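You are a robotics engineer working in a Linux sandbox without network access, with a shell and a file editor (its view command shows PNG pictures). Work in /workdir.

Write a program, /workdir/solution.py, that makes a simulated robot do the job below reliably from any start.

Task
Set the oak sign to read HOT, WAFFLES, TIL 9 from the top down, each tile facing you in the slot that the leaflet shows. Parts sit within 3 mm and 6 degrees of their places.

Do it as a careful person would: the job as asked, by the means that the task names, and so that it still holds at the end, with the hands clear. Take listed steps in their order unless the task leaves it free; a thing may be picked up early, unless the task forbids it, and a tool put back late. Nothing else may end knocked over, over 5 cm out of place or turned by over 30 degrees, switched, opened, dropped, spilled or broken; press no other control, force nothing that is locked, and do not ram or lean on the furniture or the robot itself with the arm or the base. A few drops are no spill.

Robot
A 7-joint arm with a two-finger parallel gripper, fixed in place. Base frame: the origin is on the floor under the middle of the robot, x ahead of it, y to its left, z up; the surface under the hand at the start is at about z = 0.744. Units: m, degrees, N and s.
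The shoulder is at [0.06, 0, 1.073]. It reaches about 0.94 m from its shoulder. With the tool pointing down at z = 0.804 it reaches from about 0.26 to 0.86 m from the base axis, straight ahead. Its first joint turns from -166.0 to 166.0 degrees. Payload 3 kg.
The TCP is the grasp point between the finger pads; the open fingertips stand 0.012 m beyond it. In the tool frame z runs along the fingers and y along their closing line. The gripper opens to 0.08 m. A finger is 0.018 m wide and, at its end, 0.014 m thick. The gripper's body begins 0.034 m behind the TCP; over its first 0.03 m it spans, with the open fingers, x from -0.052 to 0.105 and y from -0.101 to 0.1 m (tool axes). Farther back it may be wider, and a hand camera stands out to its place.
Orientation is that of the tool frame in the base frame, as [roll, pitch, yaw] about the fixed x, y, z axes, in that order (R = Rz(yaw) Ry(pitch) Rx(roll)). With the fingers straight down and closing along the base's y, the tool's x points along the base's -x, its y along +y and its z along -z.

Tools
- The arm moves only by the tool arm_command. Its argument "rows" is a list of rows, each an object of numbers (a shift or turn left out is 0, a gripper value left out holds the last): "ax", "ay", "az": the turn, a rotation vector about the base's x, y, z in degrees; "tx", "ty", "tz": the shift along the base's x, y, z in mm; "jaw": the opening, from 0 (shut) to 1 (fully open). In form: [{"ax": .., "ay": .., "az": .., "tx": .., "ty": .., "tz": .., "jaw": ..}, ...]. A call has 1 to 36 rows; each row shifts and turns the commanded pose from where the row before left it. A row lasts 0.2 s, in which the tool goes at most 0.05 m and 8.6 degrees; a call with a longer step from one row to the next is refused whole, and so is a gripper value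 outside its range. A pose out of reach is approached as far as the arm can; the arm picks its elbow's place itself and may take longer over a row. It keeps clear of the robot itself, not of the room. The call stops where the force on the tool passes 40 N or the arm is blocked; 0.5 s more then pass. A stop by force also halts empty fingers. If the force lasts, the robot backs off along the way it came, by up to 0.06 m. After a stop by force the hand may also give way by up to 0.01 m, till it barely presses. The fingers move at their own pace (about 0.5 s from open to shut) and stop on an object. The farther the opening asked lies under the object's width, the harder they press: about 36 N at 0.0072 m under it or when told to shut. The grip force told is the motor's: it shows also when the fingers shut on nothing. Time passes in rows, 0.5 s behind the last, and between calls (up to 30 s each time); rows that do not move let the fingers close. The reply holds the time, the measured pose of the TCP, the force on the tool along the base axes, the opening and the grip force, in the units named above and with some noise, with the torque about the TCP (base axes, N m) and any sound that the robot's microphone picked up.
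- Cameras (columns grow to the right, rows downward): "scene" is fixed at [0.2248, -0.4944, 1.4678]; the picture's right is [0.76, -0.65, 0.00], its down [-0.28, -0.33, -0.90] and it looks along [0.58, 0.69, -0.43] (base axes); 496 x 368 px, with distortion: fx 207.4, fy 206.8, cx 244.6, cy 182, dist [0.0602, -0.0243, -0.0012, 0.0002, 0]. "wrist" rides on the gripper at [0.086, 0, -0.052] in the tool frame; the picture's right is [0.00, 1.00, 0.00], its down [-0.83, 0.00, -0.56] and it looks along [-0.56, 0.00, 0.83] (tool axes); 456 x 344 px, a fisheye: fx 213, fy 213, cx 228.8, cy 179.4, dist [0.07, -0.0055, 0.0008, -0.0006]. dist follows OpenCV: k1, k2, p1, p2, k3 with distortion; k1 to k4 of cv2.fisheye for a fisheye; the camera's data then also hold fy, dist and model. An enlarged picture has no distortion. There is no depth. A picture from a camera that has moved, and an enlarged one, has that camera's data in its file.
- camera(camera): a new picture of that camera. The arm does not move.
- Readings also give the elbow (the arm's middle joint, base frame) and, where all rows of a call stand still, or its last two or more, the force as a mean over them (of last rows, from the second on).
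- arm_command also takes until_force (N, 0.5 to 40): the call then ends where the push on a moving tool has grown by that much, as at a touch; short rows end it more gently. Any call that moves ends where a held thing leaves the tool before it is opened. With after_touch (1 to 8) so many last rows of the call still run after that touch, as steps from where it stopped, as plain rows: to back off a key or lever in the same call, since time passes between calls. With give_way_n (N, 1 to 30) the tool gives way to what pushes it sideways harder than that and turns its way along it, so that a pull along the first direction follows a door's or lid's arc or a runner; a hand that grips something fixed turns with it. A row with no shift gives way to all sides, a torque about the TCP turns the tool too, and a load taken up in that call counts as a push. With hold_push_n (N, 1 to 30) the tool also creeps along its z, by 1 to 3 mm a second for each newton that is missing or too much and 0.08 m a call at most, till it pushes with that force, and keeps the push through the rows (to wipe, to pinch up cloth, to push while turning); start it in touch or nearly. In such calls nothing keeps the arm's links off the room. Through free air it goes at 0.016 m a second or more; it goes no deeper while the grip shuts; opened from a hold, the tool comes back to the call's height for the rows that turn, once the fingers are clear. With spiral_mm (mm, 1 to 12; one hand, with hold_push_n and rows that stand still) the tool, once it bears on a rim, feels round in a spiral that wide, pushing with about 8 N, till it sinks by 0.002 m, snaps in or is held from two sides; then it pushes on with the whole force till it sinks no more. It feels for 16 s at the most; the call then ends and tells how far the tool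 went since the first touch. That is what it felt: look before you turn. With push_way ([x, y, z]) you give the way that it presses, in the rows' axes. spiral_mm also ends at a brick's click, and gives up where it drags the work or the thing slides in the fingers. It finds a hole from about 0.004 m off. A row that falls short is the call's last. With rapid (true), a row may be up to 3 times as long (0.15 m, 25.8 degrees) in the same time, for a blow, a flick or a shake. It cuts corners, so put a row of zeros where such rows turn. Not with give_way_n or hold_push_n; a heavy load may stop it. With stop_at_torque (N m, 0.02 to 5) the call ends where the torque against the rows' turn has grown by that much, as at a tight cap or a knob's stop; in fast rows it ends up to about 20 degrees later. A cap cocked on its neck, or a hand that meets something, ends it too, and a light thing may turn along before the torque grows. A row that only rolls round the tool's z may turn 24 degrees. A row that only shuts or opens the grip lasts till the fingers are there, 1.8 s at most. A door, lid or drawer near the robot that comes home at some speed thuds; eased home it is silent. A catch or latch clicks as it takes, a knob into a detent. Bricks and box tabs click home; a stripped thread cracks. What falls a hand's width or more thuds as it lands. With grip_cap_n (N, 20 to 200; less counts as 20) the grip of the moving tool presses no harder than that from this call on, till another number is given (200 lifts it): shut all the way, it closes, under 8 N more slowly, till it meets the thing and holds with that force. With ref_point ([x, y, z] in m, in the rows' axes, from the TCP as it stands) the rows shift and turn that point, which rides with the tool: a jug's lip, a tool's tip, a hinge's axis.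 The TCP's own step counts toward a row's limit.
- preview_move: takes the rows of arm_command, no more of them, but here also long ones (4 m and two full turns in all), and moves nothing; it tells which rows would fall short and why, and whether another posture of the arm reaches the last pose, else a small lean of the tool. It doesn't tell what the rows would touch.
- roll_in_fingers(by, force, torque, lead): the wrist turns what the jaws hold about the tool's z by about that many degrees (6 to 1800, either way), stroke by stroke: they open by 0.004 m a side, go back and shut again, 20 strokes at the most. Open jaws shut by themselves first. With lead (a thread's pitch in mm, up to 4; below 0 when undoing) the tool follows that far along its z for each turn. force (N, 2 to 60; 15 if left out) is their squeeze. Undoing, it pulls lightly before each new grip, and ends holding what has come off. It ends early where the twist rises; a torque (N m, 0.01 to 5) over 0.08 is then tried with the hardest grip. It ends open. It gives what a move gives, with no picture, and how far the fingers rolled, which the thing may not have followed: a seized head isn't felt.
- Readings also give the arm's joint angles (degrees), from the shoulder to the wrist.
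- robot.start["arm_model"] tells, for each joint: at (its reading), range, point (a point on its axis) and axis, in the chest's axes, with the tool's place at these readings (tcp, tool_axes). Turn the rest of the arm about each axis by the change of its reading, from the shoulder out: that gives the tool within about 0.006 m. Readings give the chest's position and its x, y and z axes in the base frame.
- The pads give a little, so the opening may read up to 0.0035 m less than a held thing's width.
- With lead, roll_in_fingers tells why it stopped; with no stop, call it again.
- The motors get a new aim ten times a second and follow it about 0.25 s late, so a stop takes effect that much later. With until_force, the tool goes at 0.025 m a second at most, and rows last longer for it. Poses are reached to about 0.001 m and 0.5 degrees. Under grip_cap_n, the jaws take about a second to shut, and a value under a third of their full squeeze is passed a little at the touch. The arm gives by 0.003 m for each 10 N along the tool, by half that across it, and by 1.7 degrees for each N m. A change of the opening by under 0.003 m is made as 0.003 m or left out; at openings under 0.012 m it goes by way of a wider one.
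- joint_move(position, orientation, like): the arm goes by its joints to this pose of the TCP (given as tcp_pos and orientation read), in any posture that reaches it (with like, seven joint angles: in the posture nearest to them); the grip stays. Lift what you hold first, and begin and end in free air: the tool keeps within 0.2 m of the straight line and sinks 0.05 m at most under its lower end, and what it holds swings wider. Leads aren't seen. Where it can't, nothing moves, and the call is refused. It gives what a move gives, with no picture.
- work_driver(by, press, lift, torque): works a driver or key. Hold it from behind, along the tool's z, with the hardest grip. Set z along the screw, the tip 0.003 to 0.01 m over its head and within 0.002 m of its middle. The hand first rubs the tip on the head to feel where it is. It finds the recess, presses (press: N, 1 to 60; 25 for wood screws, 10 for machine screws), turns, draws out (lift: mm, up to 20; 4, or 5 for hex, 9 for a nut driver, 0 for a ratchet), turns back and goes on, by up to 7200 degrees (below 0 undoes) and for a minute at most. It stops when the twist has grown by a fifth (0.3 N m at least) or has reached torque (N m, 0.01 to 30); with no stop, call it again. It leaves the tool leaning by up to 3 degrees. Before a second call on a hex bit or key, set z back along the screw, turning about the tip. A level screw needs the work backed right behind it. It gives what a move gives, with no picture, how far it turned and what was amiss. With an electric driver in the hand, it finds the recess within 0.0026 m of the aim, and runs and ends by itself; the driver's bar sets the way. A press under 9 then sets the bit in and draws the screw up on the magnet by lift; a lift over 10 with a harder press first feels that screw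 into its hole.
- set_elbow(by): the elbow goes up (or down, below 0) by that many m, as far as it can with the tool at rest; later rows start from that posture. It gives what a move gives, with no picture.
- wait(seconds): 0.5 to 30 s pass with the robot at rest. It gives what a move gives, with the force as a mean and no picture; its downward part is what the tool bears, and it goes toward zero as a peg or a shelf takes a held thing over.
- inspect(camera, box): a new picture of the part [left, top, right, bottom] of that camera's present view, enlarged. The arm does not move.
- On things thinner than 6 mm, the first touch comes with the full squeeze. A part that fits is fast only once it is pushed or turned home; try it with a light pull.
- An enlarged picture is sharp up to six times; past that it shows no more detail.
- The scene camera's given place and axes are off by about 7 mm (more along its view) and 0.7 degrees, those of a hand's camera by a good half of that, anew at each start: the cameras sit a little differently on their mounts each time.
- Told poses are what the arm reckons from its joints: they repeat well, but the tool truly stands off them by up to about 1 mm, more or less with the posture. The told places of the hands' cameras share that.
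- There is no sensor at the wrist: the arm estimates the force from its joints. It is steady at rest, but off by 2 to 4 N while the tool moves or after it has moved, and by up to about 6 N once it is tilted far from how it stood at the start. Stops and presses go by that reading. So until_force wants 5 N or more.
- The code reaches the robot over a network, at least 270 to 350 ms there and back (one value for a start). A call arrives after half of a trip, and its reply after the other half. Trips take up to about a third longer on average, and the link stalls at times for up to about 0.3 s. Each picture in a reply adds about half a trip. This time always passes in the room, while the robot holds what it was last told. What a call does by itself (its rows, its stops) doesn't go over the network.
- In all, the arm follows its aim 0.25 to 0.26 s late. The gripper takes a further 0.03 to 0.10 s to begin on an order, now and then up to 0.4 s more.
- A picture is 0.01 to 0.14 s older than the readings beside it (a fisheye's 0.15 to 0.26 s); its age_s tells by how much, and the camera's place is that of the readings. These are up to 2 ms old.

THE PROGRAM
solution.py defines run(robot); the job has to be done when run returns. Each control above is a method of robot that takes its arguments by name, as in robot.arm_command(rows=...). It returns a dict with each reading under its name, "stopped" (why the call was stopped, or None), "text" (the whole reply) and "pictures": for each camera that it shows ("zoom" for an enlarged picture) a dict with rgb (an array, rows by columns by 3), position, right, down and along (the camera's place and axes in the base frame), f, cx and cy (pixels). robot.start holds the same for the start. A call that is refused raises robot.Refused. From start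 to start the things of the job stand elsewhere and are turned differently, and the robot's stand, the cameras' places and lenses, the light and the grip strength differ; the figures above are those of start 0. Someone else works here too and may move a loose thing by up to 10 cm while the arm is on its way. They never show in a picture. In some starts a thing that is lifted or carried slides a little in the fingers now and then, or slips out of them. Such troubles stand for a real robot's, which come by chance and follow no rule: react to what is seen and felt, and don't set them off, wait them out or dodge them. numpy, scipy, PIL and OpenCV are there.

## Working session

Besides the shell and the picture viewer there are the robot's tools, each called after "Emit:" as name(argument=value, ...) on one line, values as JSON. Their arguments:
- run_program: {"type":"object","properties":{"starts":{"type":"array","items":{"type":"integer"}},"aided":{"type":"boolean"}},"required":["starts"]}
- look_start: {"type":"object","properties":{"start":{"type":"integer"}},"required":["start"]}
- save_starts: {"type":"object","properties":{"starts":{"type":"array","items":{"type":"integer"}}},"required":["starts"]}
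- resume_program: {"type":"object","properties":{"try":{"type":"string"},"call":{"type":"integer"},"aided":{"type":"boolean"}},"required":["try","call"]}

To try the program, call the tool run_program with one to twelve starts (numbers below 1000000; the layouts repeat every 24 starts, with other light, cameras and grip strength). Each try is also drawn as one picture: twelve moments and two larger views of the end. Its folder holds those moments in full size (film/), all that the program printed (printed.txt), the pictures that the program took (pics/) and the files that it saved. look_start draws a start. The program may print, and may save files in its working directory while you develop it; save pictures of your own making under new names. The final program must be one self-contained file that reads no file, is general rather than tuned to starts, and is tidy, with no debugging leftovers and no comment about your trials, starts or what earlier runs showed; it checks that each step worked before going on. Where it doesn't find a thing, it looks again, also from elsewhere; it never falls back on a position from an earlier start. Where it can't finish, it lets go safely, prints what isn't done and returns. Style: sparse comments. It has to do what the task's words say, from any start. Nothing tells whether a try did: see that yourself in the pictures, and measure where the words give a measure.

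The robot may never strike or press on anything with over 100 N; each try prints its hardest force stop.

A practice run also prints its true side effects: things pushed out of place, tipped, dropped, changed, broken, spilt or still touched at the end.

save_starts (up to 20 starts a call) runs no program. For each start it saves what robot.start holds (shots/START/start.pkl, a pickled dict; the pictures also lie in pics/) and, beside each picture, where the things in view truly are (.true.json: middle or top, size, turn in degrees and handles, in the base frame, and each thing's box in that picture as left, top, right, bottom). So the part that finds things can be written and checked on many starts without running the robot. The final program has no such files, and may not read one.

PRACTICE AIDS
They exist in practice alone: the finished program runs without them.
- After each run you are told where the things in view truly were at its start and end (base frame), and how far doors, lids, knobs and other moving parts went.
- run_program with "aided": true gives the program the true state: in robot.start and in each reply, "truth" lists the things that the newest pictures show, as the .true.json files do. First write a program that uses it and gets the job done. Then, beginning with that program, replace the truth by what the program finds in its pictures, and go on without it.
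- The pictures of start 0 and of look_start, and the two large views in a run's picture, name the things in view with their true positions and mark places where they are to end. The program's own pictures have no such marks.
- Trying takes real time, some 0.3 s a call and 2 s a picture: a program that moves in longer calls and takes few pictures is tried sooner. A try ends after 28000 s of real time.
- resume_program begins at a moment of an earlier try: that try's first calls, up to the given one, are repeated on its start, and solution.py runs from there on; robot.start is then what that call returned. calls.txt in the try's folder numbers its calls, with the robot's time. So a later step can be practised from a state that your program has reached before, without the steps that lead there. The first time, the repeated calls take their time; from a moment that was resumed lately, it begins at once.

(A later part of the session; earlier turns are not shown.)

```bash
cd /workdir && cat src/f_job.py
```

```text
# ---------------------------------------------------------------- the job

NUDGES = ((0, 0), (0, 0), (0.002, 0.0008), (-0.002, -0.0008), (-0.002, 0.0008), (0.002, -0.0008))


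class Job:
    def __init__(self, robot):
        self.arm = Arm(robot)
        self.scene = Scene(self.arm)
        self.stand, self.plan = self.scene.stand, Planner(self.scene)
        self.tile = self.target = None  # the tile that is out of its slot, and the slot of the sign that it is for
        self.attempts = []  # tool poses in which that tile has been tried
        self.postponed = []  # where the tiles that are left for later were last known to be
        self.comebacks = self.clearings = 0
        self.given_up = set()

    def missing(self):
        tiles = self.stand.tiles
        return [slot for slot, letter in WANTED.items() if slot not in tiles or (tiles[slot].letter, tiles[slot].facing) != (letter, 1)]

    def moves(self):
        """What is left to do, as (holder, slot, target): row by row, and in a row the farthest tile first."""
        missing = self.missing()
        spare = [(holder, slot) for holder in self.scene.holders for slot in holder.tiles
                 if holder is not self.stand or slot in missing or slot not in WANTED]
        spare.sort(key=lambda place: -radius(apply(place[0].home, place[0].mouths[place[1]])) - (place[0] is self.stand))
        targets = [target for target in missing if target not in self.given_up]
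        moves = []
        for holder, slot in spare:
            target = next((target for target in targets if WANTED[target] == holder.tiles[slot].letter), None)
            if target is not None:
                targets.remove(target)
                moves.append((holder, slot, target))
        unread = [(holder, slot, None) for holder, slot in spare if targets and holder.tiles[slot].letter == "?"]
        return sorted(moves, key=lambda move: move[2] // 7) + unread

    # -- handling

    def approach(self, holder, tool, height, opening=None):
        """Goes over a tool pose, given in the holder's frame; False if the holder is no longer there."""
        self.scene.go(within_reach(shift(z=height) @ holder.pose @ tool)[0], opening)
        return self.scene.check(holder, tool[:3, 3] - [0, 0, 0.04]) is not None

    def take(self, tool, expected, slack=0.003):
        """Comes down to a tool pose and shuts the fingers on something of the expected width."""
        arm, opening = self.arm, self.arm.opening
        arm.move(within_reach(shift(z=0.03) @ tool))
        arm.move([shift(z=0.018) @ tool, tool], step=0.006, until_force=12)
        arm.grip(0)
        if not max(expected - slack, 0.004) < arm.opening < expected + 0.003:
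            arm.grip(opening)
            raise Trouble("the fingers did not find what they were to hold")

    def pick(self, holder, slot, grasp, target):
        arm, seat = self.arm, holder.seat(slot, holder.tiles[slot].facing)
        if self.approach(holder, seat @ grasp, 0.075, PICK_OPENING):
            self.take(holder.pose @ seat @ grasp, TILE_THICK)
            arm.held = inv(grasp)
            arm.held[[0, 2], 3] = (inv(arm.pose) @ holder.pose @ seat)[[0, 2], 3]
            self.tile, self.target = holder.tiles.pop(slot), target
            arm.rise(0.03)

    def check_grip(self, knocked):
        """Sees how the tile sits in the fingers; True if it sits as known."""
        arm = self.arm
        view = arm.look(apply(arm.pose @ arm.held, [0, 0, 0.025]), zoom=80)
        pose = fit_slip(view.tool @ arm.held, view, knocked)
        if pose is None or apart(pose, view.tool @ arm.held) < 0.0015:
            return True
        arm.held = inv(view.tool) @ pose
        return False

    def insert(self, holder, slot, facing):
        """Stands the held tile in a slot; False if it would not go in."""
        arm = self.arm
        for attempt, nudge in enumerate(NUDGES):
            entry = self.plan.entry(holder, slot, facing, arm.held)
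            if entry is not None:
                if not self.approach(holder, entry @ inv(arm.held), 0.05):
                    continue
                if not self.check_grip(knocked=attempt > 0):
                    entry = self.plan.entry(holder, slot, facing, arm.held)
            if entry is None:
                raise Trouble("the tile cannot be brought to its slot as it is held")
            tool = holder.pose @ shift(*nudge) @ entry @ inv(arm.held)
            mouth = holder.mouths[slot][2]
            if arm.follow([shift(z=mouth - entry[2, 3] + 0.005) @ tool], step=0.015, until_force=10):
                arm.follow([tool], step=0.003, until_force=8)
            if mouth - (inv(holder.pose) @ arm.pose @ arm.held)[2, 3] > min(mouth - entry[2, 3] - 0.0012, 0.006):
                arm.let_go(TILE_THICK + PLAY, 0.06)
                if not self.scene.unseated(holder, [(slot, facing)]):
                    self.settle(holder, slot, facing)
                return True
            arm.rise(0.025)
        return False

    def settle(self, holder, slot, facing):
        """Notes that the tile now stands in this slot; reads it anew unless it shows the letter that is expected."""
        tile = holder.tiles[slot] = Tile() if self.target is None else Tile(self.tile.letter, facing)
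        self.tile, self.target, self.attempts = None, None, []
        if tile.letter != "?":
            self.scene.read(holder, self.scene.last_view)
        if tile.letter == "?" or tile.is_blank(tile.facing):
            tile.letter = "?"
            self.scene.read_tiles(holder, FACINGS)

    def put_down(self, upright):
        """Sets the held tile on the table for a new grip: upright if that is wanted and can be done, else flat."""
        arm, plan = self.arm, self.plan
        tools = (way(arm.held, arm.pose[:3, 3]) for way in [plan.standing] * upright + [plan.laying])
        tool = next((tool for tool in tools if tool is not None), None)
        if tool is not None:
            self.scene.go(within_reach(shift(z=0.03) @ tool)[0])
        self.release(tool)

    def release(self, tool=None):
        """Lets the held tile go at this tool pose, or on whatever lies under it."""
        arm = self.arm
        arm.set_down(shift(z=self.scene.table - arm.aim[2, 3]) @ arm.aim if tool is None else shift(z=0.0005) @ tool)
        self.target = None
        arm.let_go(arm.opening + 2 * PLAY, 0.09)

    def put_away(self):
        """Brings the held tile to the sign, else to a free slot for a new grip, else onto the table."""
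        arm, plan = self.arm, self.plan
        as_known = bool(abs(arm.opening - width(arm.held)) < 0.003)
        place = self.stand, self.target, 1
        if self.target is None or self.target in self.stand.tiles or plan.entry(*place, arm.held) is None:
            place = plan.parking(arm.held, self.target, arm.pose[:3, 3]) if as_known and from_above(arm.held) else None
        if place is None or not self.insert(*place):
            self.put_down(upright=as_known)

    def retrieve(self):
        """Finds the tile that is neither in the hand nor in a known slot, and picks it up or draws it clear."""
        arm, scene = self.arm, self.scene
        self.target = None
        pose = scene.find_loose_tile(arm.left_at)
        if pose is None:
            return self.postpone("was not found")
        arm.left_at = pose
        for holder, slot in scene.empty_slots(middle_of(pose)):
            if is_seated(pose, holder.pose @ holder.seat(slot)):
                return self.settle(holder, slot, 1)
        helps = [self.draw_along, self.make_room][::1 if len(self.attempts) < 3 else -1]
        ways = [self.pick_up, *helps, partial(self.pick_up, slack=0.002)]
        if len(self.attempts) > 15 or not any(way(pose) for way in ways):
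            scene.strays.append(pose)
            self.postpone("cannot be picked up as things stand")
        return None

    def pick_up(self, pose, slack=0.0):
        arm, grasp = self.arm, self.plan.loose_grasp(pose, self.attempts, slack)
        if grasp is None:
            return False
        tool, opening = grasp
        self.attempts.append(tool)
        self.scene.go(within_reach(shift(z=0.06) @ tool)[0], opening)
        self.take(tool, width(inv(tool) @ pose), slack=0.03)
        arm.held = squared(inv(arm.pose) @ pose)
        arm.rise(0.04)
        return True

    def draw_along(self, pose):
        arm, drag = self.arm, self.plan.drag(pose, self.attempts)
        if drag is None:
            return False
        press, goal = drag
        self.attempts.append(press)
        self.scene.go(within_reach(shift(z=0.04) @ press)[0], DRAG_OPENING)
        arm.follow([shift(z=0.015) @ press, shift(z=-0.003) @ press], step=0.004, until_force=8)
        down = shift(z=arm.pose[2, 3] - press[2, 3] - 0.002)
        arm.follow([down @ press, down @ goal], step=0.005)
        arm.left_at = arm.pose @ inv(press) @ pose
        arm.rise(0.06)
        return True

    def make_room(self, pose):
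        self.scene.strays.append(pose)
        for opening, holder in product((FULL_OPENING, DRAG_OPENING), self.scene.holders[::-1]):
            slide = self.plan.slide_away(holder, pose, opening)
            if slide:
                self.attempts.append(holder.pose @ slide[0])
                self.slide(holder, *slide)
                return True
        return False

    def postpone(self, why):
        print(f"A loose tile {why}.")
        self.postponed.append(self.arm.left_at)
        self.tile, self.attempts = None, []

    def slide(self, holder, grip, opening, goal):
        arm, heavy = self.arm, holder is self.stand
        if not self.approach(holder, grip, 0.075, opening):
            return
        self.take(holder.pose @ grip, TIER if heavy else TILE_THICK)
        beyond = (0.007 if heavy else 0.002) / apart(holder.pose, goal)  # for the arm's give and the play
        shares = (0, 0.25, 0.5, 0.75, 1 + beyond, 1 + beyond / 3)
        relief = shift(z=0.004 * heavy)  # takes some of the weight off the table
        arm.follow([relief @ blend(holder.pose, goal, share) @ grip for share in shares], step=0.006)
        moved = arm.pose @ inv(grip)
        holder.pose = level(*moved[:2, 3], self.scene.table, bearing(moved[:3, 0]))
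        arm.grip(opening)
        arm.rise(0.06)
        self.scene.find_again(holder)
        self.scene.read_tiles(holder)

    # -- the order of work

    def arrange(self, holder, moves):
        """Slides the holder if these moves need that, or back to its place if there are none; True if it did."""
        slide = self.plan.slide_for(holder, moves)
        if slide:
            self.slide(holder, *slide)
        return slide is not None

    def clear_way(self, holder, moves):
        """Slides aside what keeps the holder from coming within reach; True if it did."""
        for other in self.scene.holders[::-1]:
            slide = other is not holder and self.clearings < 5 and self.plan.slide_aside(other, holder, moves)
            if slide:
                self.clearings += 1
                self.slide(other, *slide)
                self.arrange(holder, moves)
                return True
        return False

    def fetch(self, moves):
        holder, slot, target = moves[0]
        if moves[-1][2] is None and self.arrange(moves[-1][0], moves):
            return
        if target is None:
            if not self.clear_way(holder, moves):
                self.given_up.update(self.missing())
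            return
        if self.arrange(self.stand, moves) or (holder is not self.stand and self.arrange(holder, moves)):
            return
        picking, setting = self.plan.pick_costs(holder, slot, holder.tiles[slot].facing), self.plan.setting_costs(target)
        if target in self.stand.tiles or not np.isfinite(picking + setting).any():
            setting = self.plan.parking_costs(self.plan.parking_places(target), GRASPS).min(0, initial=np.inf)
        if np.isfinite(picking + setting).any():
            self.pick(holder, slot, GRASPS[np.argmin(picking + setting)], target)
        elif not self.clear_way(self.stand if np.isfinite(picking).any() else holder, moves):
            print(f"The {WANTED[target]} or its slot is out of reach.")
            self.given_up.add(target)

    def come_back(self, limit):
        """Turns to a tile that was left for later or has gone missing; True if there is one."""
        due = self.comebacks < limit and (self.missing() if self.postponed else set(self.missing()) - self.given_up)
        if due:
            self.comebacks += 1
            self.tile, self.given_up = Tile(), set()
            self.arm.left_at = self.postponed.pop(0) if self.postponed else self.stand.pose @ shift(z=0.2)
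        return bool(due)

    def put_back(self):
        return any(self.arrange(holder, []) for holder in self.scene.holders[::-1])

    def read_back(self):
        """Goes over the whole sign; True if a tile does not stand right, which then counts as loose."""
        stand = self.stand
        wrong = self.scene.unseated(stand, [(slot, tile.facing) for slot, tile in stand.tiles.items()])
        if wrong:
            self.tile = stand.tiles.pop(wrong[0])
            self.arm.left_at = stand.pose @ stand.seat(wrong[0])
        return bool(wrong)

    def step(self):
        """Does what is due next; False when nothing is."""
        if self.tile and self.arm.held is None:
            self.retrieve()
        elif self.tile:
            self.put_away()
        elif self.moves():
            self.fetch(self.moves())
        else:
            return self.come_back(limit=2) or self.put_back() or self.come_back(limit=4) or self.read_back()
        return True

    def work(self):
        self.scene.survey()
        for rack in self.scene.racks:
            self.scene.read_tiles(rack)
        troubles = 0
        for _ in range(150):
            try:
                if not self.step():
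                    return
            except Trouble as trouble:
                troubles += 1
                if troubles > 15:
                    raise
                print(f"Trying again: {trouble}.")
        raise Trouble("it takes too many steps")

    def leave(self):
        """Sets down what is still held and takes the hand clear."""
        arm = self.arm
        if arm.held is not None:
            with suppress(Trouble):
                self.put_down(upright=False)
        if arm.held is not None:
            self.release()
        arm.rise(max(self.scene.table + 0.2 - arm.aim[2, 3], 0.02))


def run(robot):
    job = Job(robot)
    for stage in (job.work, job.leave):
        try:
            stage()
        except (Trouble, robot.Refused) as trouble:
            print(f"Stopped: {trouble}.")
    for slot in job.missing():
        print(f"Not done: {WANTED[slot]} in row {slot // 7 + 1}, slot {slot % 7 + 1}.")
```

```bash
cd /workdir && cat src/a_geom.py src/d_scene.py
```

```text
"""Sets the oak sign to HOT / WAFFLES / TIL 9, row by row from the top.

Lengths are in metres, angles in degrees, and poses are 4x4 matrices in the base frame.
"""
from contextlib import suppress
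from dataclasses import dataclass, field
from functools import cache, partial
from itertools import chain, product

import cv2
import numpy as np
from numpy.linalg import inv, norm
from scipy.ndimage import gaussian_filter1d, map_coordinates
from scipy.optimize import least_squares, minimize
from scipy.spatial import ConvexHull
from scipy.spatial.transform import Rotation

SIGN = ("  HOT  ", "WAFFLES", " TIL 9 ")  # slot by slot, as on the leaflet
WANTED = {slot: letter for slot, letter in enumerate("".join(SIGN)) if letter != " "}


class Trouble(Exception):
    """A step that did not work."""


# ---------------------------------------------------------------- geometry

def shift(x=0.0, y=0.0, z=0.0):
    pose = np.eye(4)
    pose[:3, 3] = x, y, z
    return pose


def turn(axes, angles):
    pose = np.eye(4)
    pose[:3, :3] = Rotation.from_euler(axes, angles, degrees=True).as_matrix()
    return pose


def level(x, y, z, yaw):
    return shift(x, y, z) @ turn("z", yaw)


def shifts(moves):
    poses = np.tile(np.eye(4), (len(moves), 1, 1))
    poses[:, :np.shape(moves)[1], 3] = moves
    return poses


def square(span, step):
    """A level grid of points round the origin."""
    line = step * np.arange(-round(span / step), round(span / step) + 1)
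    return np.stack(np.meshgrid(line, line, [0.0], indexing="ij"), -1)[:, :, 0]


def apply(pose, points):
    return np.asarray(points) @ pose[:3, :3].T + pose[:3, 3]


def unit(v):
    return v / np.maximum(norm(v, axis=-1, keepdims=True), 1e-12)


def dot(a, b):
    return (a * b).sum(-1)


def bearing(v):
    return np.degrees(np.arctan2(v[..., 1], v[..., 0]))


def wrap(angle):
    return (angle + 180) % 360 - 180


def difference(a, b):
    """Shift and rotation vector that lead from pose a to pose b."""
    return b[:3, 3] - a[:3, 3], Rotation.from_matrix(b[:3, :3] @ a[:3, :3].T).as_rotvec(degrees=True)


def blend(a, b, share):
    move, rotation = difference(a, b)
    pose = shift(*(a[:3, 3] + share * move))
    pose[:3, :3] = Rotation.from_rotvec(share * rotation, degrees=True).as_matrix() @ a[:3, :3]
    return pose


def apart(a, b, lever=0.1):
    move, rotation = difference(a, b)
    return np.hypot(norm(move), lever * np.radians(norm(rotation)))


class Boxes:
    """A set of oriented boxes."""

    def __init__(self, frames=(), halves=()):
        self.frames = np.reshape(frames, (-1, 4, 4))
        self.halves = np.reshape(halves, (-1, 3))

    @classmethod
    def spanning(cls, *spans):
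        spans = np.reshape(spans, (-1, 3, 2))
        return cls([shift(*middle) for middle in spans.mean(2)], np.ptp(spans, axis=2) / 2)

    def __add__(self, other):
        return Boxes(np.r_[self.frames, other.frames], np.r_[self.halves, other.halves])

    def at(self, pose):
        return Boxes(pose @ self.frames, self.halves)

    def grown(self, margin):
        return Boxes(self.frames, self.halves + margin)

    def local(self, points):
        axes = self.frames[:, :3, :3]
        flat = points @ axes.transpose(1, 0, 2).reshape(3, -1)
        return flat.reshape(*points.shape[:-1], len(axes), 3) - np.einsum("bi,bij->bj", self.frames[:, :3, 3], axes)

    def distance(self, points):
        return norm(np.maximum(abs(self.local(points)) - self.halves, 0), axis=-1)

    def corners(self):
        signs = np.array(list(product((-1, 1), repeat=3)))
        return np.concatenate([apply(frame, signs * half) for frame, half in zip(self.frames, self.halves)])

    def bottom(self):
        return (self.frames[:, 2, 3] - dot(abs(self.frames[:, 2, :3]), self.halves)).min()

    def top(self, points):
        """Height of the highest box over or under each point; for level boxes."""
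        over = (abs(self.local(points)) <= self.halves)[..., :2].all(-1)
        return (over * (self.frames[:, 2, 3] + self.halves[:, 2])).max(-1)

    def first_hit(self, eye, points):
        """At what share of the way from the eye to each point a box is met."""
        start = self.local(np.asarray(eye))
        ray = self.local(points) - start
        ray[abs(ray) < 1e-9] = 1e-9
        a, b = (-self.halves - start) / ray, (self.halves - start) / ray
        enter, leave = np.minimum(a, b).max(-1), np.maximum(a, b).min(-1)
        return np.where((enter < leave) & (leave > 0), enter, np.inf).min(-1, initial=np.inf)

    def hide(self, eye, points):
        return self.first_hit(eye, points) < 1

    def gap(self, poses, other, far=0.03):
        """Least distance to the other boxes for each pose of this set (separating axes)."""
        frames = poses[:, None] @ self.frames
        near = other.distance(frames[..., :3, 3]) - norm(self.halves, axis=1)[:, None] < far
        n, i, j = np.nonzero(near)
        a, b = frames[n, i], other.frames[j]
        axes_a, axes_b = a[:, :3, :3].transpose(0, 2, 1), b[:, :3, :3].transpose(0, 2, 1)
        crossed = np.cross(axes_a[:, :, None], axes_b[:, None]).reshape(-1, 9, 3)
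        axes = unit(np.concatenate([axes_a, axes_b, crossed + 1e-7], axis=1))
        gaps = (abs(dot(axes, (b - a)[:, None, :3, 3]))
                - dot(abs(axes @ a[:, :3, :3]), self.halves[i, None])
                - dot(abs(axes @ b[:, :3, :3]), other.halves[j, None]))
        least = np.full(len(poses), far)
        np.minimum.at(least, n, gaps.max(1))
        return least


# ---------------------------------------------------------------- the things
# Each thing's frame has x to its right, y to its back and z up from its foot.

TILE_THICK, TILE_HEIGHT, TAB = 0.007, 0.059, 0.012
TILE_BODY = Boxes.spanning((-0.0188, 0.0188, -0.0035, 0.0035, TAB, TILE_HEIGHT))
TILE = TILE_BODY + Boxes.spanning((-0.013, 0.013, -0.0035, 0.0035, 0, TAB + 0.003))
TILE_MIDDLE = shift(z=0.032)
SLOT_HALF = (0.0135, 0.004)
SHEET = shift(0, -0.0965, 0.002) @ turn("x", 62)
LEAFLET = (Boxes.spanning((-0.21, 0.21, 0, 0.298, -0.003, 0)).at(SHEET)
           + Boxes.spanning((-0.21, 0.21, -0.0965, 0.0965, 0, 0.004), (-0.17, 0.17, 0, 0.07, 0, 0.17)))
FACINGS = (1, -1)


@dataclass(eq=False)
class Tile:
    letter: str = "?"
    facing: int = 1  # -1 if it faces its holder's back
    likeness: dict = field(default_factory=dict)  # (facing, letter) -> best match so far

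    def note(self, facing, matches):
        for letter, match in matches.items():
            self.likeness[facing, letter] = max(match, self.likeness.get((facing, letter), -1))
        if matches:
            second, first = sorted(self.likeness, key=self.likeness.get)[-2:]
            if self.likeness[first] > max(0.8, self.likeness[second] + 0.05):
                self.facing, self.letter = first

    def is_blank(self, facing):
        return max((match for (side, _), match in self.likeness.items() if side == facing), default=1) < 0.6


class Holder:
    """A wooden body with slots: the stand or a rack."""

    def __init__(self, name, body, mouths, pitches, depth, symmetry):
        self.name, self.body, self.pitches, self.depth, self.symmetry = name, body, pitches, depth, symmetry
        self.mouths = np.array(mouths)
        self.tiles = {}
        self.pose = self.home = None

    def seat(self, slot, facing=1):
        return shift(*self.mouths[slot]) @ shift(z=-self.depth) @ np.diag([facing, facing, 1, 1])

    def look_alikes(self, pose):
        """The poses one slot to either side of this one."""
        return [pose @ shift(*np.multiply(side, pitch)) for pitch in self.pitches for side in (-1, 1)]

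    def unflipped(self, pose):
        """Of the poses in which the body looks the same, the one that is turned least from where it stood."""
        turned = 0 if self.pose is None else bearing(pose[:3, 0]) - bearing(self.pose[:3, 0])
        return pose @ turn("z", -self.symmetry * round(turned / self.symmetry))

    def tile_boxes(self, without=None):
        return sum((TILE_BODY.at(self.seat(s)) for s in self.tiles if s != without), Boxes())

    def boxes(self, without=None):
        return self.body + self.tile_boxes(without)


def middle_of(tile_pose):
    return (tile_pose @ TILE_MIDDLE)[:3, 3]


def is_seated(pose, seat):
    foot, top = apply(inv(seat) @ pose, [(0, 0, 0), (0, 0, TILE_HEIGHT)])
    return norm(foot) < 0.0035 and norm(top[:2]) < 0.005


def new_stand():
    body = Boxes.spanning(*[(-0.168, 0.168, 0.025 - 0.05 * row, 0.075, 0, 0.104 - 0.042 * row) for row in range(3)])
    mouths = [(0.044 * column, 0.038 - 0.05 * row, 0.104 - 0.042 * row) for row in range(3) for column in range(-3, 4)]
    return Holder("stand", body, mouths, [(0.044, 0)], 0.012, 360)


def new_rack():
    mouths = [(0.056 * column, -0.07 * row, 0.0188) for row in (-1, 0, 1) for column in (-1, 0, 1)]
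    body = Boxes.spanning((-0.0847, 0.0847, -0.088, 0.088, 0, 0.0188))
    rack = Holder("rack", body, mouths, [(0.056, 0), (0, 0.07)], 0.0128, 180)
    rack.tiles = {slot: Tile() for slot in range(9)}
    return rack


# ---------------------------------------------------------------- the robot's shape

SHOULDER = np.array([0.06, 0.0, 1.073])
UPPER_ARM, FOREARM, ELBOW_OFFSET, WRIST_OFFSET, TOOL_LENGTH = 0.316, 0.384, 0.0825, 0.088, 0.207
STRETCH = 0.713  # shoulder to wrist, a little short of a straight arm
ROLL_MIDDLE, ROLL_RANGE = -45.0, 160.0
FINGERTIP, FULL_OPENING = 0.012, 0.08
DOWN = turn("x", 180)
PALM = Boxes.spanning((-0.019, 0.019, -0.101, 0.101, -0.045, -0.034), (-0.025, 0.025, -0.104, 0.104, -0.07, -0.04),
                      (-0.032, 0.032, -0.104, 0.104, -0.13, -0.06), (-0.052, -0.02, -0.03, 0.03, -0.08, -0.043))
CAMERA = (Boxes.spanning((-0.0125, 0.0125, -0.0125, 0.0125, -0.024, 0)).at(shift(0.086, 0, -0.052) @ turn("y", -34))
          + Boxes.spanning((0.02, 0.09, -0.008, 0.008, -0.09, -0.06)))


def fingers(opening):
    y = opening / 2
    one = Boxes.spanning((-0.009, 0.009, y, y + 0.0145, -0.007, FINGERTIP), (-0.0105, 0.0105, y + 0.007, y + 0.0265, -0.04, -0.006))
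    return one + one.at(turn("z", 180))


def hand(opening):
    return PALM + CAMERA + fingers(opening)


def width(held):
    """The opening at which the fingers hold a tile that has this pose in the tool's frame."""
    return np.ptp(TILE.at(held).corners()[:, 1])


def aligned(pose, k):
    """A tile's pose, turned about its middle till one of its axes lies along axis k of the frame."""
    middle = pose @ shift(z=TILE_HEIGHT / 2)
    axis = middle[:3, abs(middle[k, :3]).argmax()]
    rotation = unit(np.cross(axis, np.sign(axis[k]) * np.eye(3)[k])) * np.arccos(min(abs(axis[k]), 1))
    middle[:3, :3] = Rotation.from_rotvec(rotation).as_matrix() @ middle[:3, :3]
    return middle @ shift(z=-TILE_HEIGHT / 2)


def squared(held):
    """The pose in the tool's frame that a tile takes when the fingers shut on it."""
    held = aligned(held, 1)
    return shift(y=-apply(held, [0, 0, TILE_HEIGHT / 2])[1]) @ held


def radius(points):
    return norm((points - SHOULDER)[..., :2], axis=-1)


def azimuth(points):
    return bearing(points - SHOULDER)


def polar(pose):
    """A tool pose as heading, radius, height, spin, and lean to the side and inward."""
    heading = azimuth(pose[:3, 3])
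    axes = (turn("z", -heading) @ pose)[:3, :3]
    lean = unit(np.cross([0, 0, -1], axes[:, 2])) * np.degrees(np.arccos(min(-axes[2, 2], 1)))
    spin = bearing(Rotation.from_rotvec(-lean, degrees=True).apply(axes[:, 0]))
    unwound = -135 - Posture(pose[None]).roll[0]
    return np.array([heading, radius(pose[:3, 3]), pose[2, 3], unwound + wrap(spin - unwound), *lean[:2]])


def from_polar(values):
    heading, reach, height, spin, *lean = np.reshape(values, (-1, 6)).T
    turned, spun = (Rotation.from_rotvec(np.outer(angle, [0, 0, 1]), degrees=True) for angle in (heading, spin))
    leaned = Rotation.from_rotvec(np.c_[lean[0], lean[1], 0 * spin], degrees=True)
    poses = np.tile(np.eye(4), (len(heading), 1, 1))
    poses[:, :3, :3] = (turned * leaned * spun).as_matrix()
    poses[:, :3, 3] = turned.apply(np.c_[reach, 0 * reach, height]) + [*SHOULDER[:2], 0]
    return poses @ DOWN


class Posture:
    """The elbow-up postures for an array of tool poses; the leeway widens the limits of the wrist."""

    def __init__(self, tools, leeway=0.0):
        x, z = tools[:, :3, 0], tools[:, :3, 2]
        up = np.array([0, 0, 1.0])
        flange = tools[:, :3, 3] - TOOL_LENGTH * z - SHOULDER
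        a, b = np.hypot(UPPER_ARM, ELBOW_OFFSET), np.hypot(FOREARM, ELBOW_OFFSET)
        fore = ahead = unit(flange * [1, 1, 0])
        for _ in range(5):
            left = np.cross(up, ahead)
            under, aside = np.cross(left, fore), dot(z, left)[:, None]
            flexed = np.maximum(dot(z, under)[:, None], np.clip(1.55 - 2.5 * abs(aside), 0, 0.3))
            out = unit(np.cross(z, flexed * left - aside * under))
            wrist = flange - WRIST_OFFSET * out
            ahead = unit(wrist * [1, 1, 0])
            self.stretch = norm(wrist, axis=1)
            d = np.clip(self.stretch, 0.1, a + b - 1e-6)[:, None]
            slope = np.arccos(wrist[:, 2] / self.stretch)[:, None]
            upper = slope - np.arccos((a * a + d * d - b * b) / (2 * a * d))
            lower = slope + np.arccos((b * b + d * d - a * a) / (2 * b * d)) + np.arctan2(ELBOW_OFFSET, FOREARM)
            fore = ahead * np.sin(lower) + up * np.cos(lower)
        elbow = a * (ahead * np.sin(upper) + up * np.cos(upper))
        left, hinge = np.cross(up, ahead), np.cross(out, z)
        bend = np.degrees(np.arctan2(dot(fore, out), dot(fore, z)))
        self.roll = wrap(np.degrees(np.arctan2(dot(np.cross(x, out), z), -dot(out, x))) - ROLL_MIDDLE)
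        self.elbow = SHOULDER + elbow
        skew, tilt = np.degrees(np.arcsin(np.clip([abs(dot(fore, hinge)), z[:, 2]], -1, 1))) + [[0], [90]]
        excess = np.max([abs(self.roll) - ROLL_RANGE, -22 - bend, bend - 150, skew - 11.5, tilt - 92], axis=0)
        self.possible = (self.stretch <= STRETCH) & (self.stretch > 0.26) & (excess <= leeway)
        balls = [(wrist, 0.052), (wrist + 0.08 * hinge, 0.052), (wrist - 0.18 * fore + 0.05 * hinge, 0.05)]
        balls += [(flange + t * z, 0.049) for t in (-0.03, 0.02, 0.065)]
        balls += [(wrist - t * fore + 0.085 * hinge, 0.042) for t in (0.06, 0.12)]
        balls += [(wrist - t * fore, 0.065) for t in (0.22, 0.275, 0.33)]
        balls += [(elbow + t * left, 0.068) for t in (-0.055, 0, 0.055)] + [(0.75 * elbow, 0.055)]
        self.balls = SHOULDER + np.stack([middle for middle, _ in balls], axis=1)
        self.radii = np.array([size for _, size in balls])


def clearance(tools, shape, obstacles, leeway=0.0):
    """Room left round the hand and arm at each tool pose; -1 where the arm cannot take it."""
    tools = np.reshape(tools, (-1, 4, 4))
    posture = Posture(tools, leeway)
    room = np.full(len(tools), -1.0)
    ok = posture.possible
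    if ok.any():
        arm = (obstacles.distance(posture.balls[ok]).min(-1) - posture.radii).min(-1)
< truncated lines 365-423 >
...side the part of the table that the things on it span."""
        feet = sum((holder.body.at(holder.home) for holder in self.holders), LEAFLET.at(self.leaflet))
        sides = ConvexHull(np.r_[feet.corners(), self.on_table][:, :2]).equations
        return -(points[..., :2] @ sides[:, :2].T + sides[:, 2]).max(-1)

    def go(self, goal, opening=None):
        """Travels to the goal: well above the work when empty, and low with a tile."""
        arm, empty = self.arm, self.arm.held is None
        lowest = min(goal[2, 3], arm.aim[2, 3])
        if empty and apart(goal, arm.aim) > 0.2:
            lowest = max(lowest, self.table + 0.175)
        arm.travel(goal, self.obstacles(), lowest, opening)
        arm.raise_elbow(empty and bool(clearance(goal, hand(arm.opening), self.obstacles())[0] > 0.025))

    def go_over(self, point, height, spin):
        """Takes the hand over a point, as little above the given height as it can."""
        for extra in np.arange(0, 0.3, 0.03):
            goal = within_reach(from_polar([azimuth(point), max(radius(point), 0.36), height + extra, spin, 0, 0]))[0]
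            if clearance(goal, hand(self.arm.opening) + self.arm.load(), self.obstacles())[0] > 0.02:
                break
        self.go(goal)

    def best_fit(self, holder, views, middle, span, height_doubt=0.0005):
        """The pose of a holder near the middle that fits one of the hand's views best, and how sure it is."""
        others = self.around(holder)

        def best_of(guesses):
            fits = [fit_holder(holder, guess, [view], others, height_doubt) for guess, view in product(guesses, views)
                    if view.tool is not None and view.shows(apply(guess, holder.mouths)).mean() > 0.6]
            return max(((fit.share * fit.count / (fit.count + 50), pose) for pose, fit in fits),
                       key=lambda found: found[0], default=(-1.0, guesses[0]))

        places = [holder.unflipped(place) for place in likely_places(holder, views, middle, span, others)]
        _, pose = best_of(places + [holder.pose] * (holder.pose is not None))
        sure, pose = best_of([pose, *holder.look_alikes(pose)])
        return pose, sure

    def survey(self):
        arm, stand = self.arm, self.stand
        views = [View(arm.robot.start["pictures"]["scene"])]
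        middle = np.array([0.4, 0.1, self.table])
        heading = azimuth(likely_places(stand, [views[0], arm.lens], middle, 0.8)[0][:3, 3])
        for offset in (0, 30, -30, 60, -60, 95, -95):
            for turned, reach, spin in ((-22, 0.55, -180), (22, 0.55, -180), (0, 0.68, -90), (0, 0.68, -10)):
                goal = from_polar([np.clip(heading + offset + turned, -120, 120), reach, OVERVIEW, spin, 0, 0])[0]
                arm.travel(goal, self.obstacles(), OVERVIEW, FULL_OPENING)
                views.append(arm.look())
            if stand.pose is None:
                pose, sure = self.best_fit(stand, views[-4:], middle, 0.8, height_doubt=0.01)
                if sure < 0.75:
                    continue
                stand.pose, self.table = pose, pose[2, 3]
            if not self.find_leaflet(views[-4:]) or not (stand.home is not None or self.calibrate()):
                continue
            for view in views[1:]:
                view.camera = view.tool @ arm.mount
            self.find_leaflet(views[1:])
            while len(self.racks) < 2 and self.find_rack(views):
                pass
            if len(self.racks) == 2:
                self.on_table = np.r_[self.on_table, table_top(views[1:], stand.pose[:3, 3], self.around())]
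                return
        raise Trouble("the stand, the leaflet and both racks were not all found")

    def find_leaflet(self, views):
        middle, span = (self.stand.pose, 0.75) if self.leaflet is None else (self.leaflet, 0.15)
        pose, match = fit_leaflet(views, np.r_[middle[:2, 3], self.table], span)
        if match > 0.7:
            self.leaflet = pose
        return self.leaflet is not None

    def calibrate(self):
        arm, stand = self.arm, self.stand
        views = []
        for spin in (-10, -95, -180):
            self.go_over(stand.pose[:3, 3], self.table + 0.21, spin)
            views.append(arm.look(apply(arm.pose, [0, 0, 0.06]), zoom=138))
        mount, pose, fit = fit_mount(arm.mount, stand, views)
        if fit.share < 0.8:
            stand.pose = None
            return False
        arm.mount, stand.pose, stand.home, self.table = mount, pose, pose, pose[2, 3]
        return True

    def find_rack(self, views):
        rack = new_rack()
        pose, sure = self.best_fit(rack, views, self.stand.pose[:3, 3], 0.65)
        if sure > 0.55:
            rack.pose = rack.home = pose
            self.racks.append(rack)
        return rack in self.racks

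    def check(self, holder, at):
        """Looks at a point of the holder and brings its pose up to date; gives the view if it stood as known."""
        view = self.last_view = self.arm.look(apply(holder.pose, at))
        guess = shift(z=self.table - holder.pose[2, 3]) @ holder.pose
        pose, fit = fit_holder(holder, guess, [view], self.around(holder), 0.0001)
        if fit.share > 0.55 and fit.count > 30 and apart(pose, guess) < 0.006:
            holder.pose = pose
            self.read(holder, view)
            return view
        self.find_again(holder)
        if apart(guess, holder.pose) > 0.03:  # someone else has put it there
            holder.home = holder.pose @ inv(guess) @ holder.home
        return None

    def find_again(self, holder):
        middle = holder.pose[:3, 3]
        views = []
        for spin in (polar(self.arm.aim)[3], -90, -180, 0, -270):
            self.go_over(middle, self.table + (0.33 if views else 0.25), spin)
            views.append(self.arm.look())
            pose, sure = self.best_fit(holder, views, middle, 0.2)
            if sure > (0.65 if len(views) == 1 else 0.55):
                holder.pose = pose
                return
        raise Trouble(f"the {holder.name} was not found again")

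    def read(self, holder, view):
        for (slot, tile), facing in product(holder.tiles.items(), FACINGS):
            tile.note(facing, read_face(view, holder.pose @ holder.seat(slot, facing), self.obstacles(holder, slot)))

    def viewpoint(self, holder, faces, used):
        """A tool pose, unlike those used, that shows as many of the faces (slot, facing) as well as can be."""
        arm = self.arm
        poses = np.array([holder.pose @ holder.seat(*face) for face in faces])
        middle = poses[:, :3, 3].mean(0)
        steps = np.arange(-0.15, 0.16, 0.05)
        grid = np.array(list(product(azimuth(middle) + np.degrees(steps / radius(middle)), radius(middle) + steps,
                                     middle[2] + np.array([0.1, 0.15, 0.21]), range(-270, 1, 45), [0], (0, -25))))
        tools = within_reach(from_polar(grid))
        cameras = tools @ arm.mount
        rays = (poses @ [0, -0.004, 0.036, 1])[:, :3] - cameras[:, None, :3, 3]
        slant = dot(unit(rays), poses[:, :3, 1])
        quality = np.minimum(slant, 0.55) * np.minimum(0.22 / norm(rays, axis=-1), 1)
        quality *= (slant > 0.28) & arm.lens.frames(arm.lens.pixels(rays @ cameras[:, :3, :3]), 45)
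        effort = (abs(grid - polar(arm.aim)) * [0.001, 0.1, 0.1, 0.0004, 0, 0]).sum(1) - 0.003 * grid[:, 5]
        best, most = None, -np.inf
        obstacles, solid = self.obstacles(), self.obstacles(holder)
        corners = np.array([apply(pose, FACE_CORNERS) for pose in poses])
        for k in np.argsort(effort - quality.sum(1)):
            if quality[k].sum() - effort[k] <= most:
                break
            if quality[k].any() and all(apart(tools[k], pose) > 0.04 for pose in used):
                hidden = (solid + (PALM + fingers(PICK_OPENING).grown(0.003)).at(tools[k])).hide(cameras[k, :3, 3], corners)
                gain = quality[k] @ ~hidden.any(1)
                if gain > max(0, most + effort[k]) and clearance(tools[k], hand(PICK_OPENING), obstacles)[0] > 0.015:
                    best, most = tools[k], gain - effort[k]
        return best

    def read_tiles(self, holder, facings=None):
        """Reads the unread tiles that can be seen. Unless told, takes them to face the same way as the others."""
        used = []
        for _ in range(6):
            sides = facings or {tile.facing for tile in holder.tiles.values() if tile.letter != "?"} or FACINGS
            holder.tiles = {slot: tile for slot, tile in holder.tiles.items()
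                            if tile.letter != "?" or not all(map(tile.is_blank, sides))}
            faces = [(slot, side) for (slot, tile), side in product(holder.tiles.items(), sides)
                     if tile.letter == "?" and not tile.is_blank(side)]
            goal = self.viewpoint(holder, faces, used) if faces else None
            if goal is None:
                break
            self.go(goal, PICK_OPENING)
            if self.check(holder, holder.mouths[[slot for slot, _ in faces]].mean(0) + [0, 0, 0.02]):
                used.append(goal)

    def stands_in(self, holder, slot, views):
        """Whether a tile stands all the way down in this slot: by the height of its letter, else by its outline."""
        seats = [holder.pose @ holder.seat(slot, facing) for facing in FACINGS]
        matches = [max(max(read_face(view, seat @ shift(z=height), self.obstacles(holder, slot)).values(), default=0)
                       for view, seat in product(views, seats)) for height in (-0.001, 0.0065, 0.0135)]
        if max(matches) > 0.75:
            return np.argmax(matches) == 0
        dark = sum((other.tile_boxes(slot if other is holder else None).at(other.pose) for other in self.holders), Boxes())
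        pose, fit = fit_tile(seats[0], views, [0.0005, 0.0003, 0.0003, 0.7, 1.5, 1], self.ground().grown(0.001) + dark,
                             dark, shift(z=0.006), (4, 3, 2))
        return fit.share > 0.55 and is_seated(pose, seats[0])

    def unseated(self, holder, faces):
        """Looks at tiles from the front, each given as (slot, facing); gives those that do not stand in their slots."""
        doubts, used = dict.fromkeys(faces, 0), []
        for _ in range(len(faces) + 2):
            faces = [face for face, count in doubts.items() if count < 2]
            goal = self.viewpoint(holder, faces, used) if faces else None
            if goal is None:
                break
            self.go(goal, PICK_OPENING)
            view = self.check(holder, holder.mouths[[slot for slot, _ in faces]].mean(0) + [0, 0, 0.02])
            if view is None:
                continue
            used.append(goal)
            for slot, facing in faces:
                if shows_face(view, holder.pose @ holder.seat(slot, facing), self.obstacles(holder, slot)):
                    doubts[slot, facing] += 1
                    if self.stands_in(holder, slot, [view]):
                        del doubts[slot, facing]
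        return [slot for (slot, _), count in doubts.items() if count]

    def views_of(self, spot, count, avoid=()):
        """Looks at a spot from places as far apart as can be."""
        arm = self.arm
        steps = np.arange(-0.12, 0.13, 0.06)
        grid = np.array(list(product(azimuth(spot) + np.degrees(steps / radius(spot)), radius(spot) + steps,
                                     spot[2] + np.array([0.1, 0.15, 0.2, 0.28]), range(-270, 1, 45), [0], [0])))
        tools = within_reach(from_polar(grid))
        cameras = tools @ arm.mount
        rays = spot - cameras[:, :3, 3]
        framed = norm(arm.lens.pixels((rays[:, None] @ cameras[:, :3, :3])[:, 0]) - arm.lens.pixels(np.array([0, -0.15, 1])), axis=1) < 75
        usable = np.flatnonzero(framed)[clearance(tools[framed], hand(FULL_OPENING), self.obstacles()) > 0.015]
        patch, solid = square(0.02, 0.02).reshape(-1, 3) + spot, self.ground() + self.dark()
        patch[:, 2] = np.maximum(spot[2], self.ground().top(patch) + 0.007)
        worth = np.array([1 - solid.hide(cameras[k, :3, 3], patch).mean() - 2 * norm(rays[k]) for k in usable])
        views, ways = [], [unit(spot - view.eye) for view in avoid]
        for _ in range(count * (len(usable) > 0)):
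            fresh = np.min([np.full(len(usable), 0.7)] + [norm(unit(rays[usable]) - way, axis=1) for way in ways], axis=0)
            k = usable[np.argmax(worth + fresh - 0.0005 * abs(grid[usable, 3] - polar(arm.aim)[3]))]
            self.go(tools[k], FULL_OPENING)
            views.append(arm.look(spot))
            ways.append(unit(rays[k]))
        return views

    def spots_near(self, near):
        """Looks round, ever more widely, and gives the spots where a loose tile may lie."""
        views, last = [], polar(self.arm.aim)[3]
        for aside, inward, span in ((0, 0, 0.25), (14, 0.1, 0.45), (-14, 0.1, 0.45), (0, 0.25, 0.45)):
            over = from_polar([azimuth(near) + aside, radius(near) - inward, 0, 0, 0, 0])[0, :3, 3]
            for last in sorted((-220, -120, -20), key=lambda spin: abs(spin - last)):
                self.go_over(over, self.table + 0.3, last)
                views.append(self.arm.look())
            for holder in self.holders:
                pose, fit = fit_holder(holder, holder.pose, views[-3:], self.around(holder), 0.0001)
                if fit.share > 0.6 and fit.count > 200 and apart(pose, holder.pose) > 0.002:
                    holder.pose = pose
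            yield from dark_spots(views, near, span, self.ground(), self.dark())

    def empty_slots(self, near):
        return [(holder, slot) for holder in self.holders for slot, mouth in enumerate(apply(holder.pose, holder.mouths))
                if slot not in holder.tiles and norm((mouth - near)[:2]) < 0.04]

    def find_loose_tile(self, last_known):
        """The pose of a tile that is in none of the known places, or None."""
        near = middle_of(last_known)
        self.strays = [pose for pose in self.strays if pose is not last_known]
        was_down = TILE.gap(last_known[None], self.ground())[0] < 0.01
        tried, likeliest, most = [], None, 0.5
        for spot in chain([near] * int(was_down), self.spots_near(near)):
            earlier = [view for other, views in tried if norm(spot - other) < 0.03 for view in views]
            views = self.views_of(spot, 3, earlier) if len(earlier) <= 3 and 0.3 < radius(spot) < 1.0 else []
            if not views:
                continue
            tried.append((spot, views))
            pose, match = find_tile(views + earlier, spot, self.ground(), self.dark(), last_known)
            for holder, slot in self.empty_slots(spot):
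                if match < 0.73 and self.stands_in(holder, slot, views):
                    return holder.pose @ holder.seat(slot)
            if match > (0.6 if spot is near else 0.7):
                return pose
            if match > most:
                likeliest, most = pose, match
        return likeliest
```

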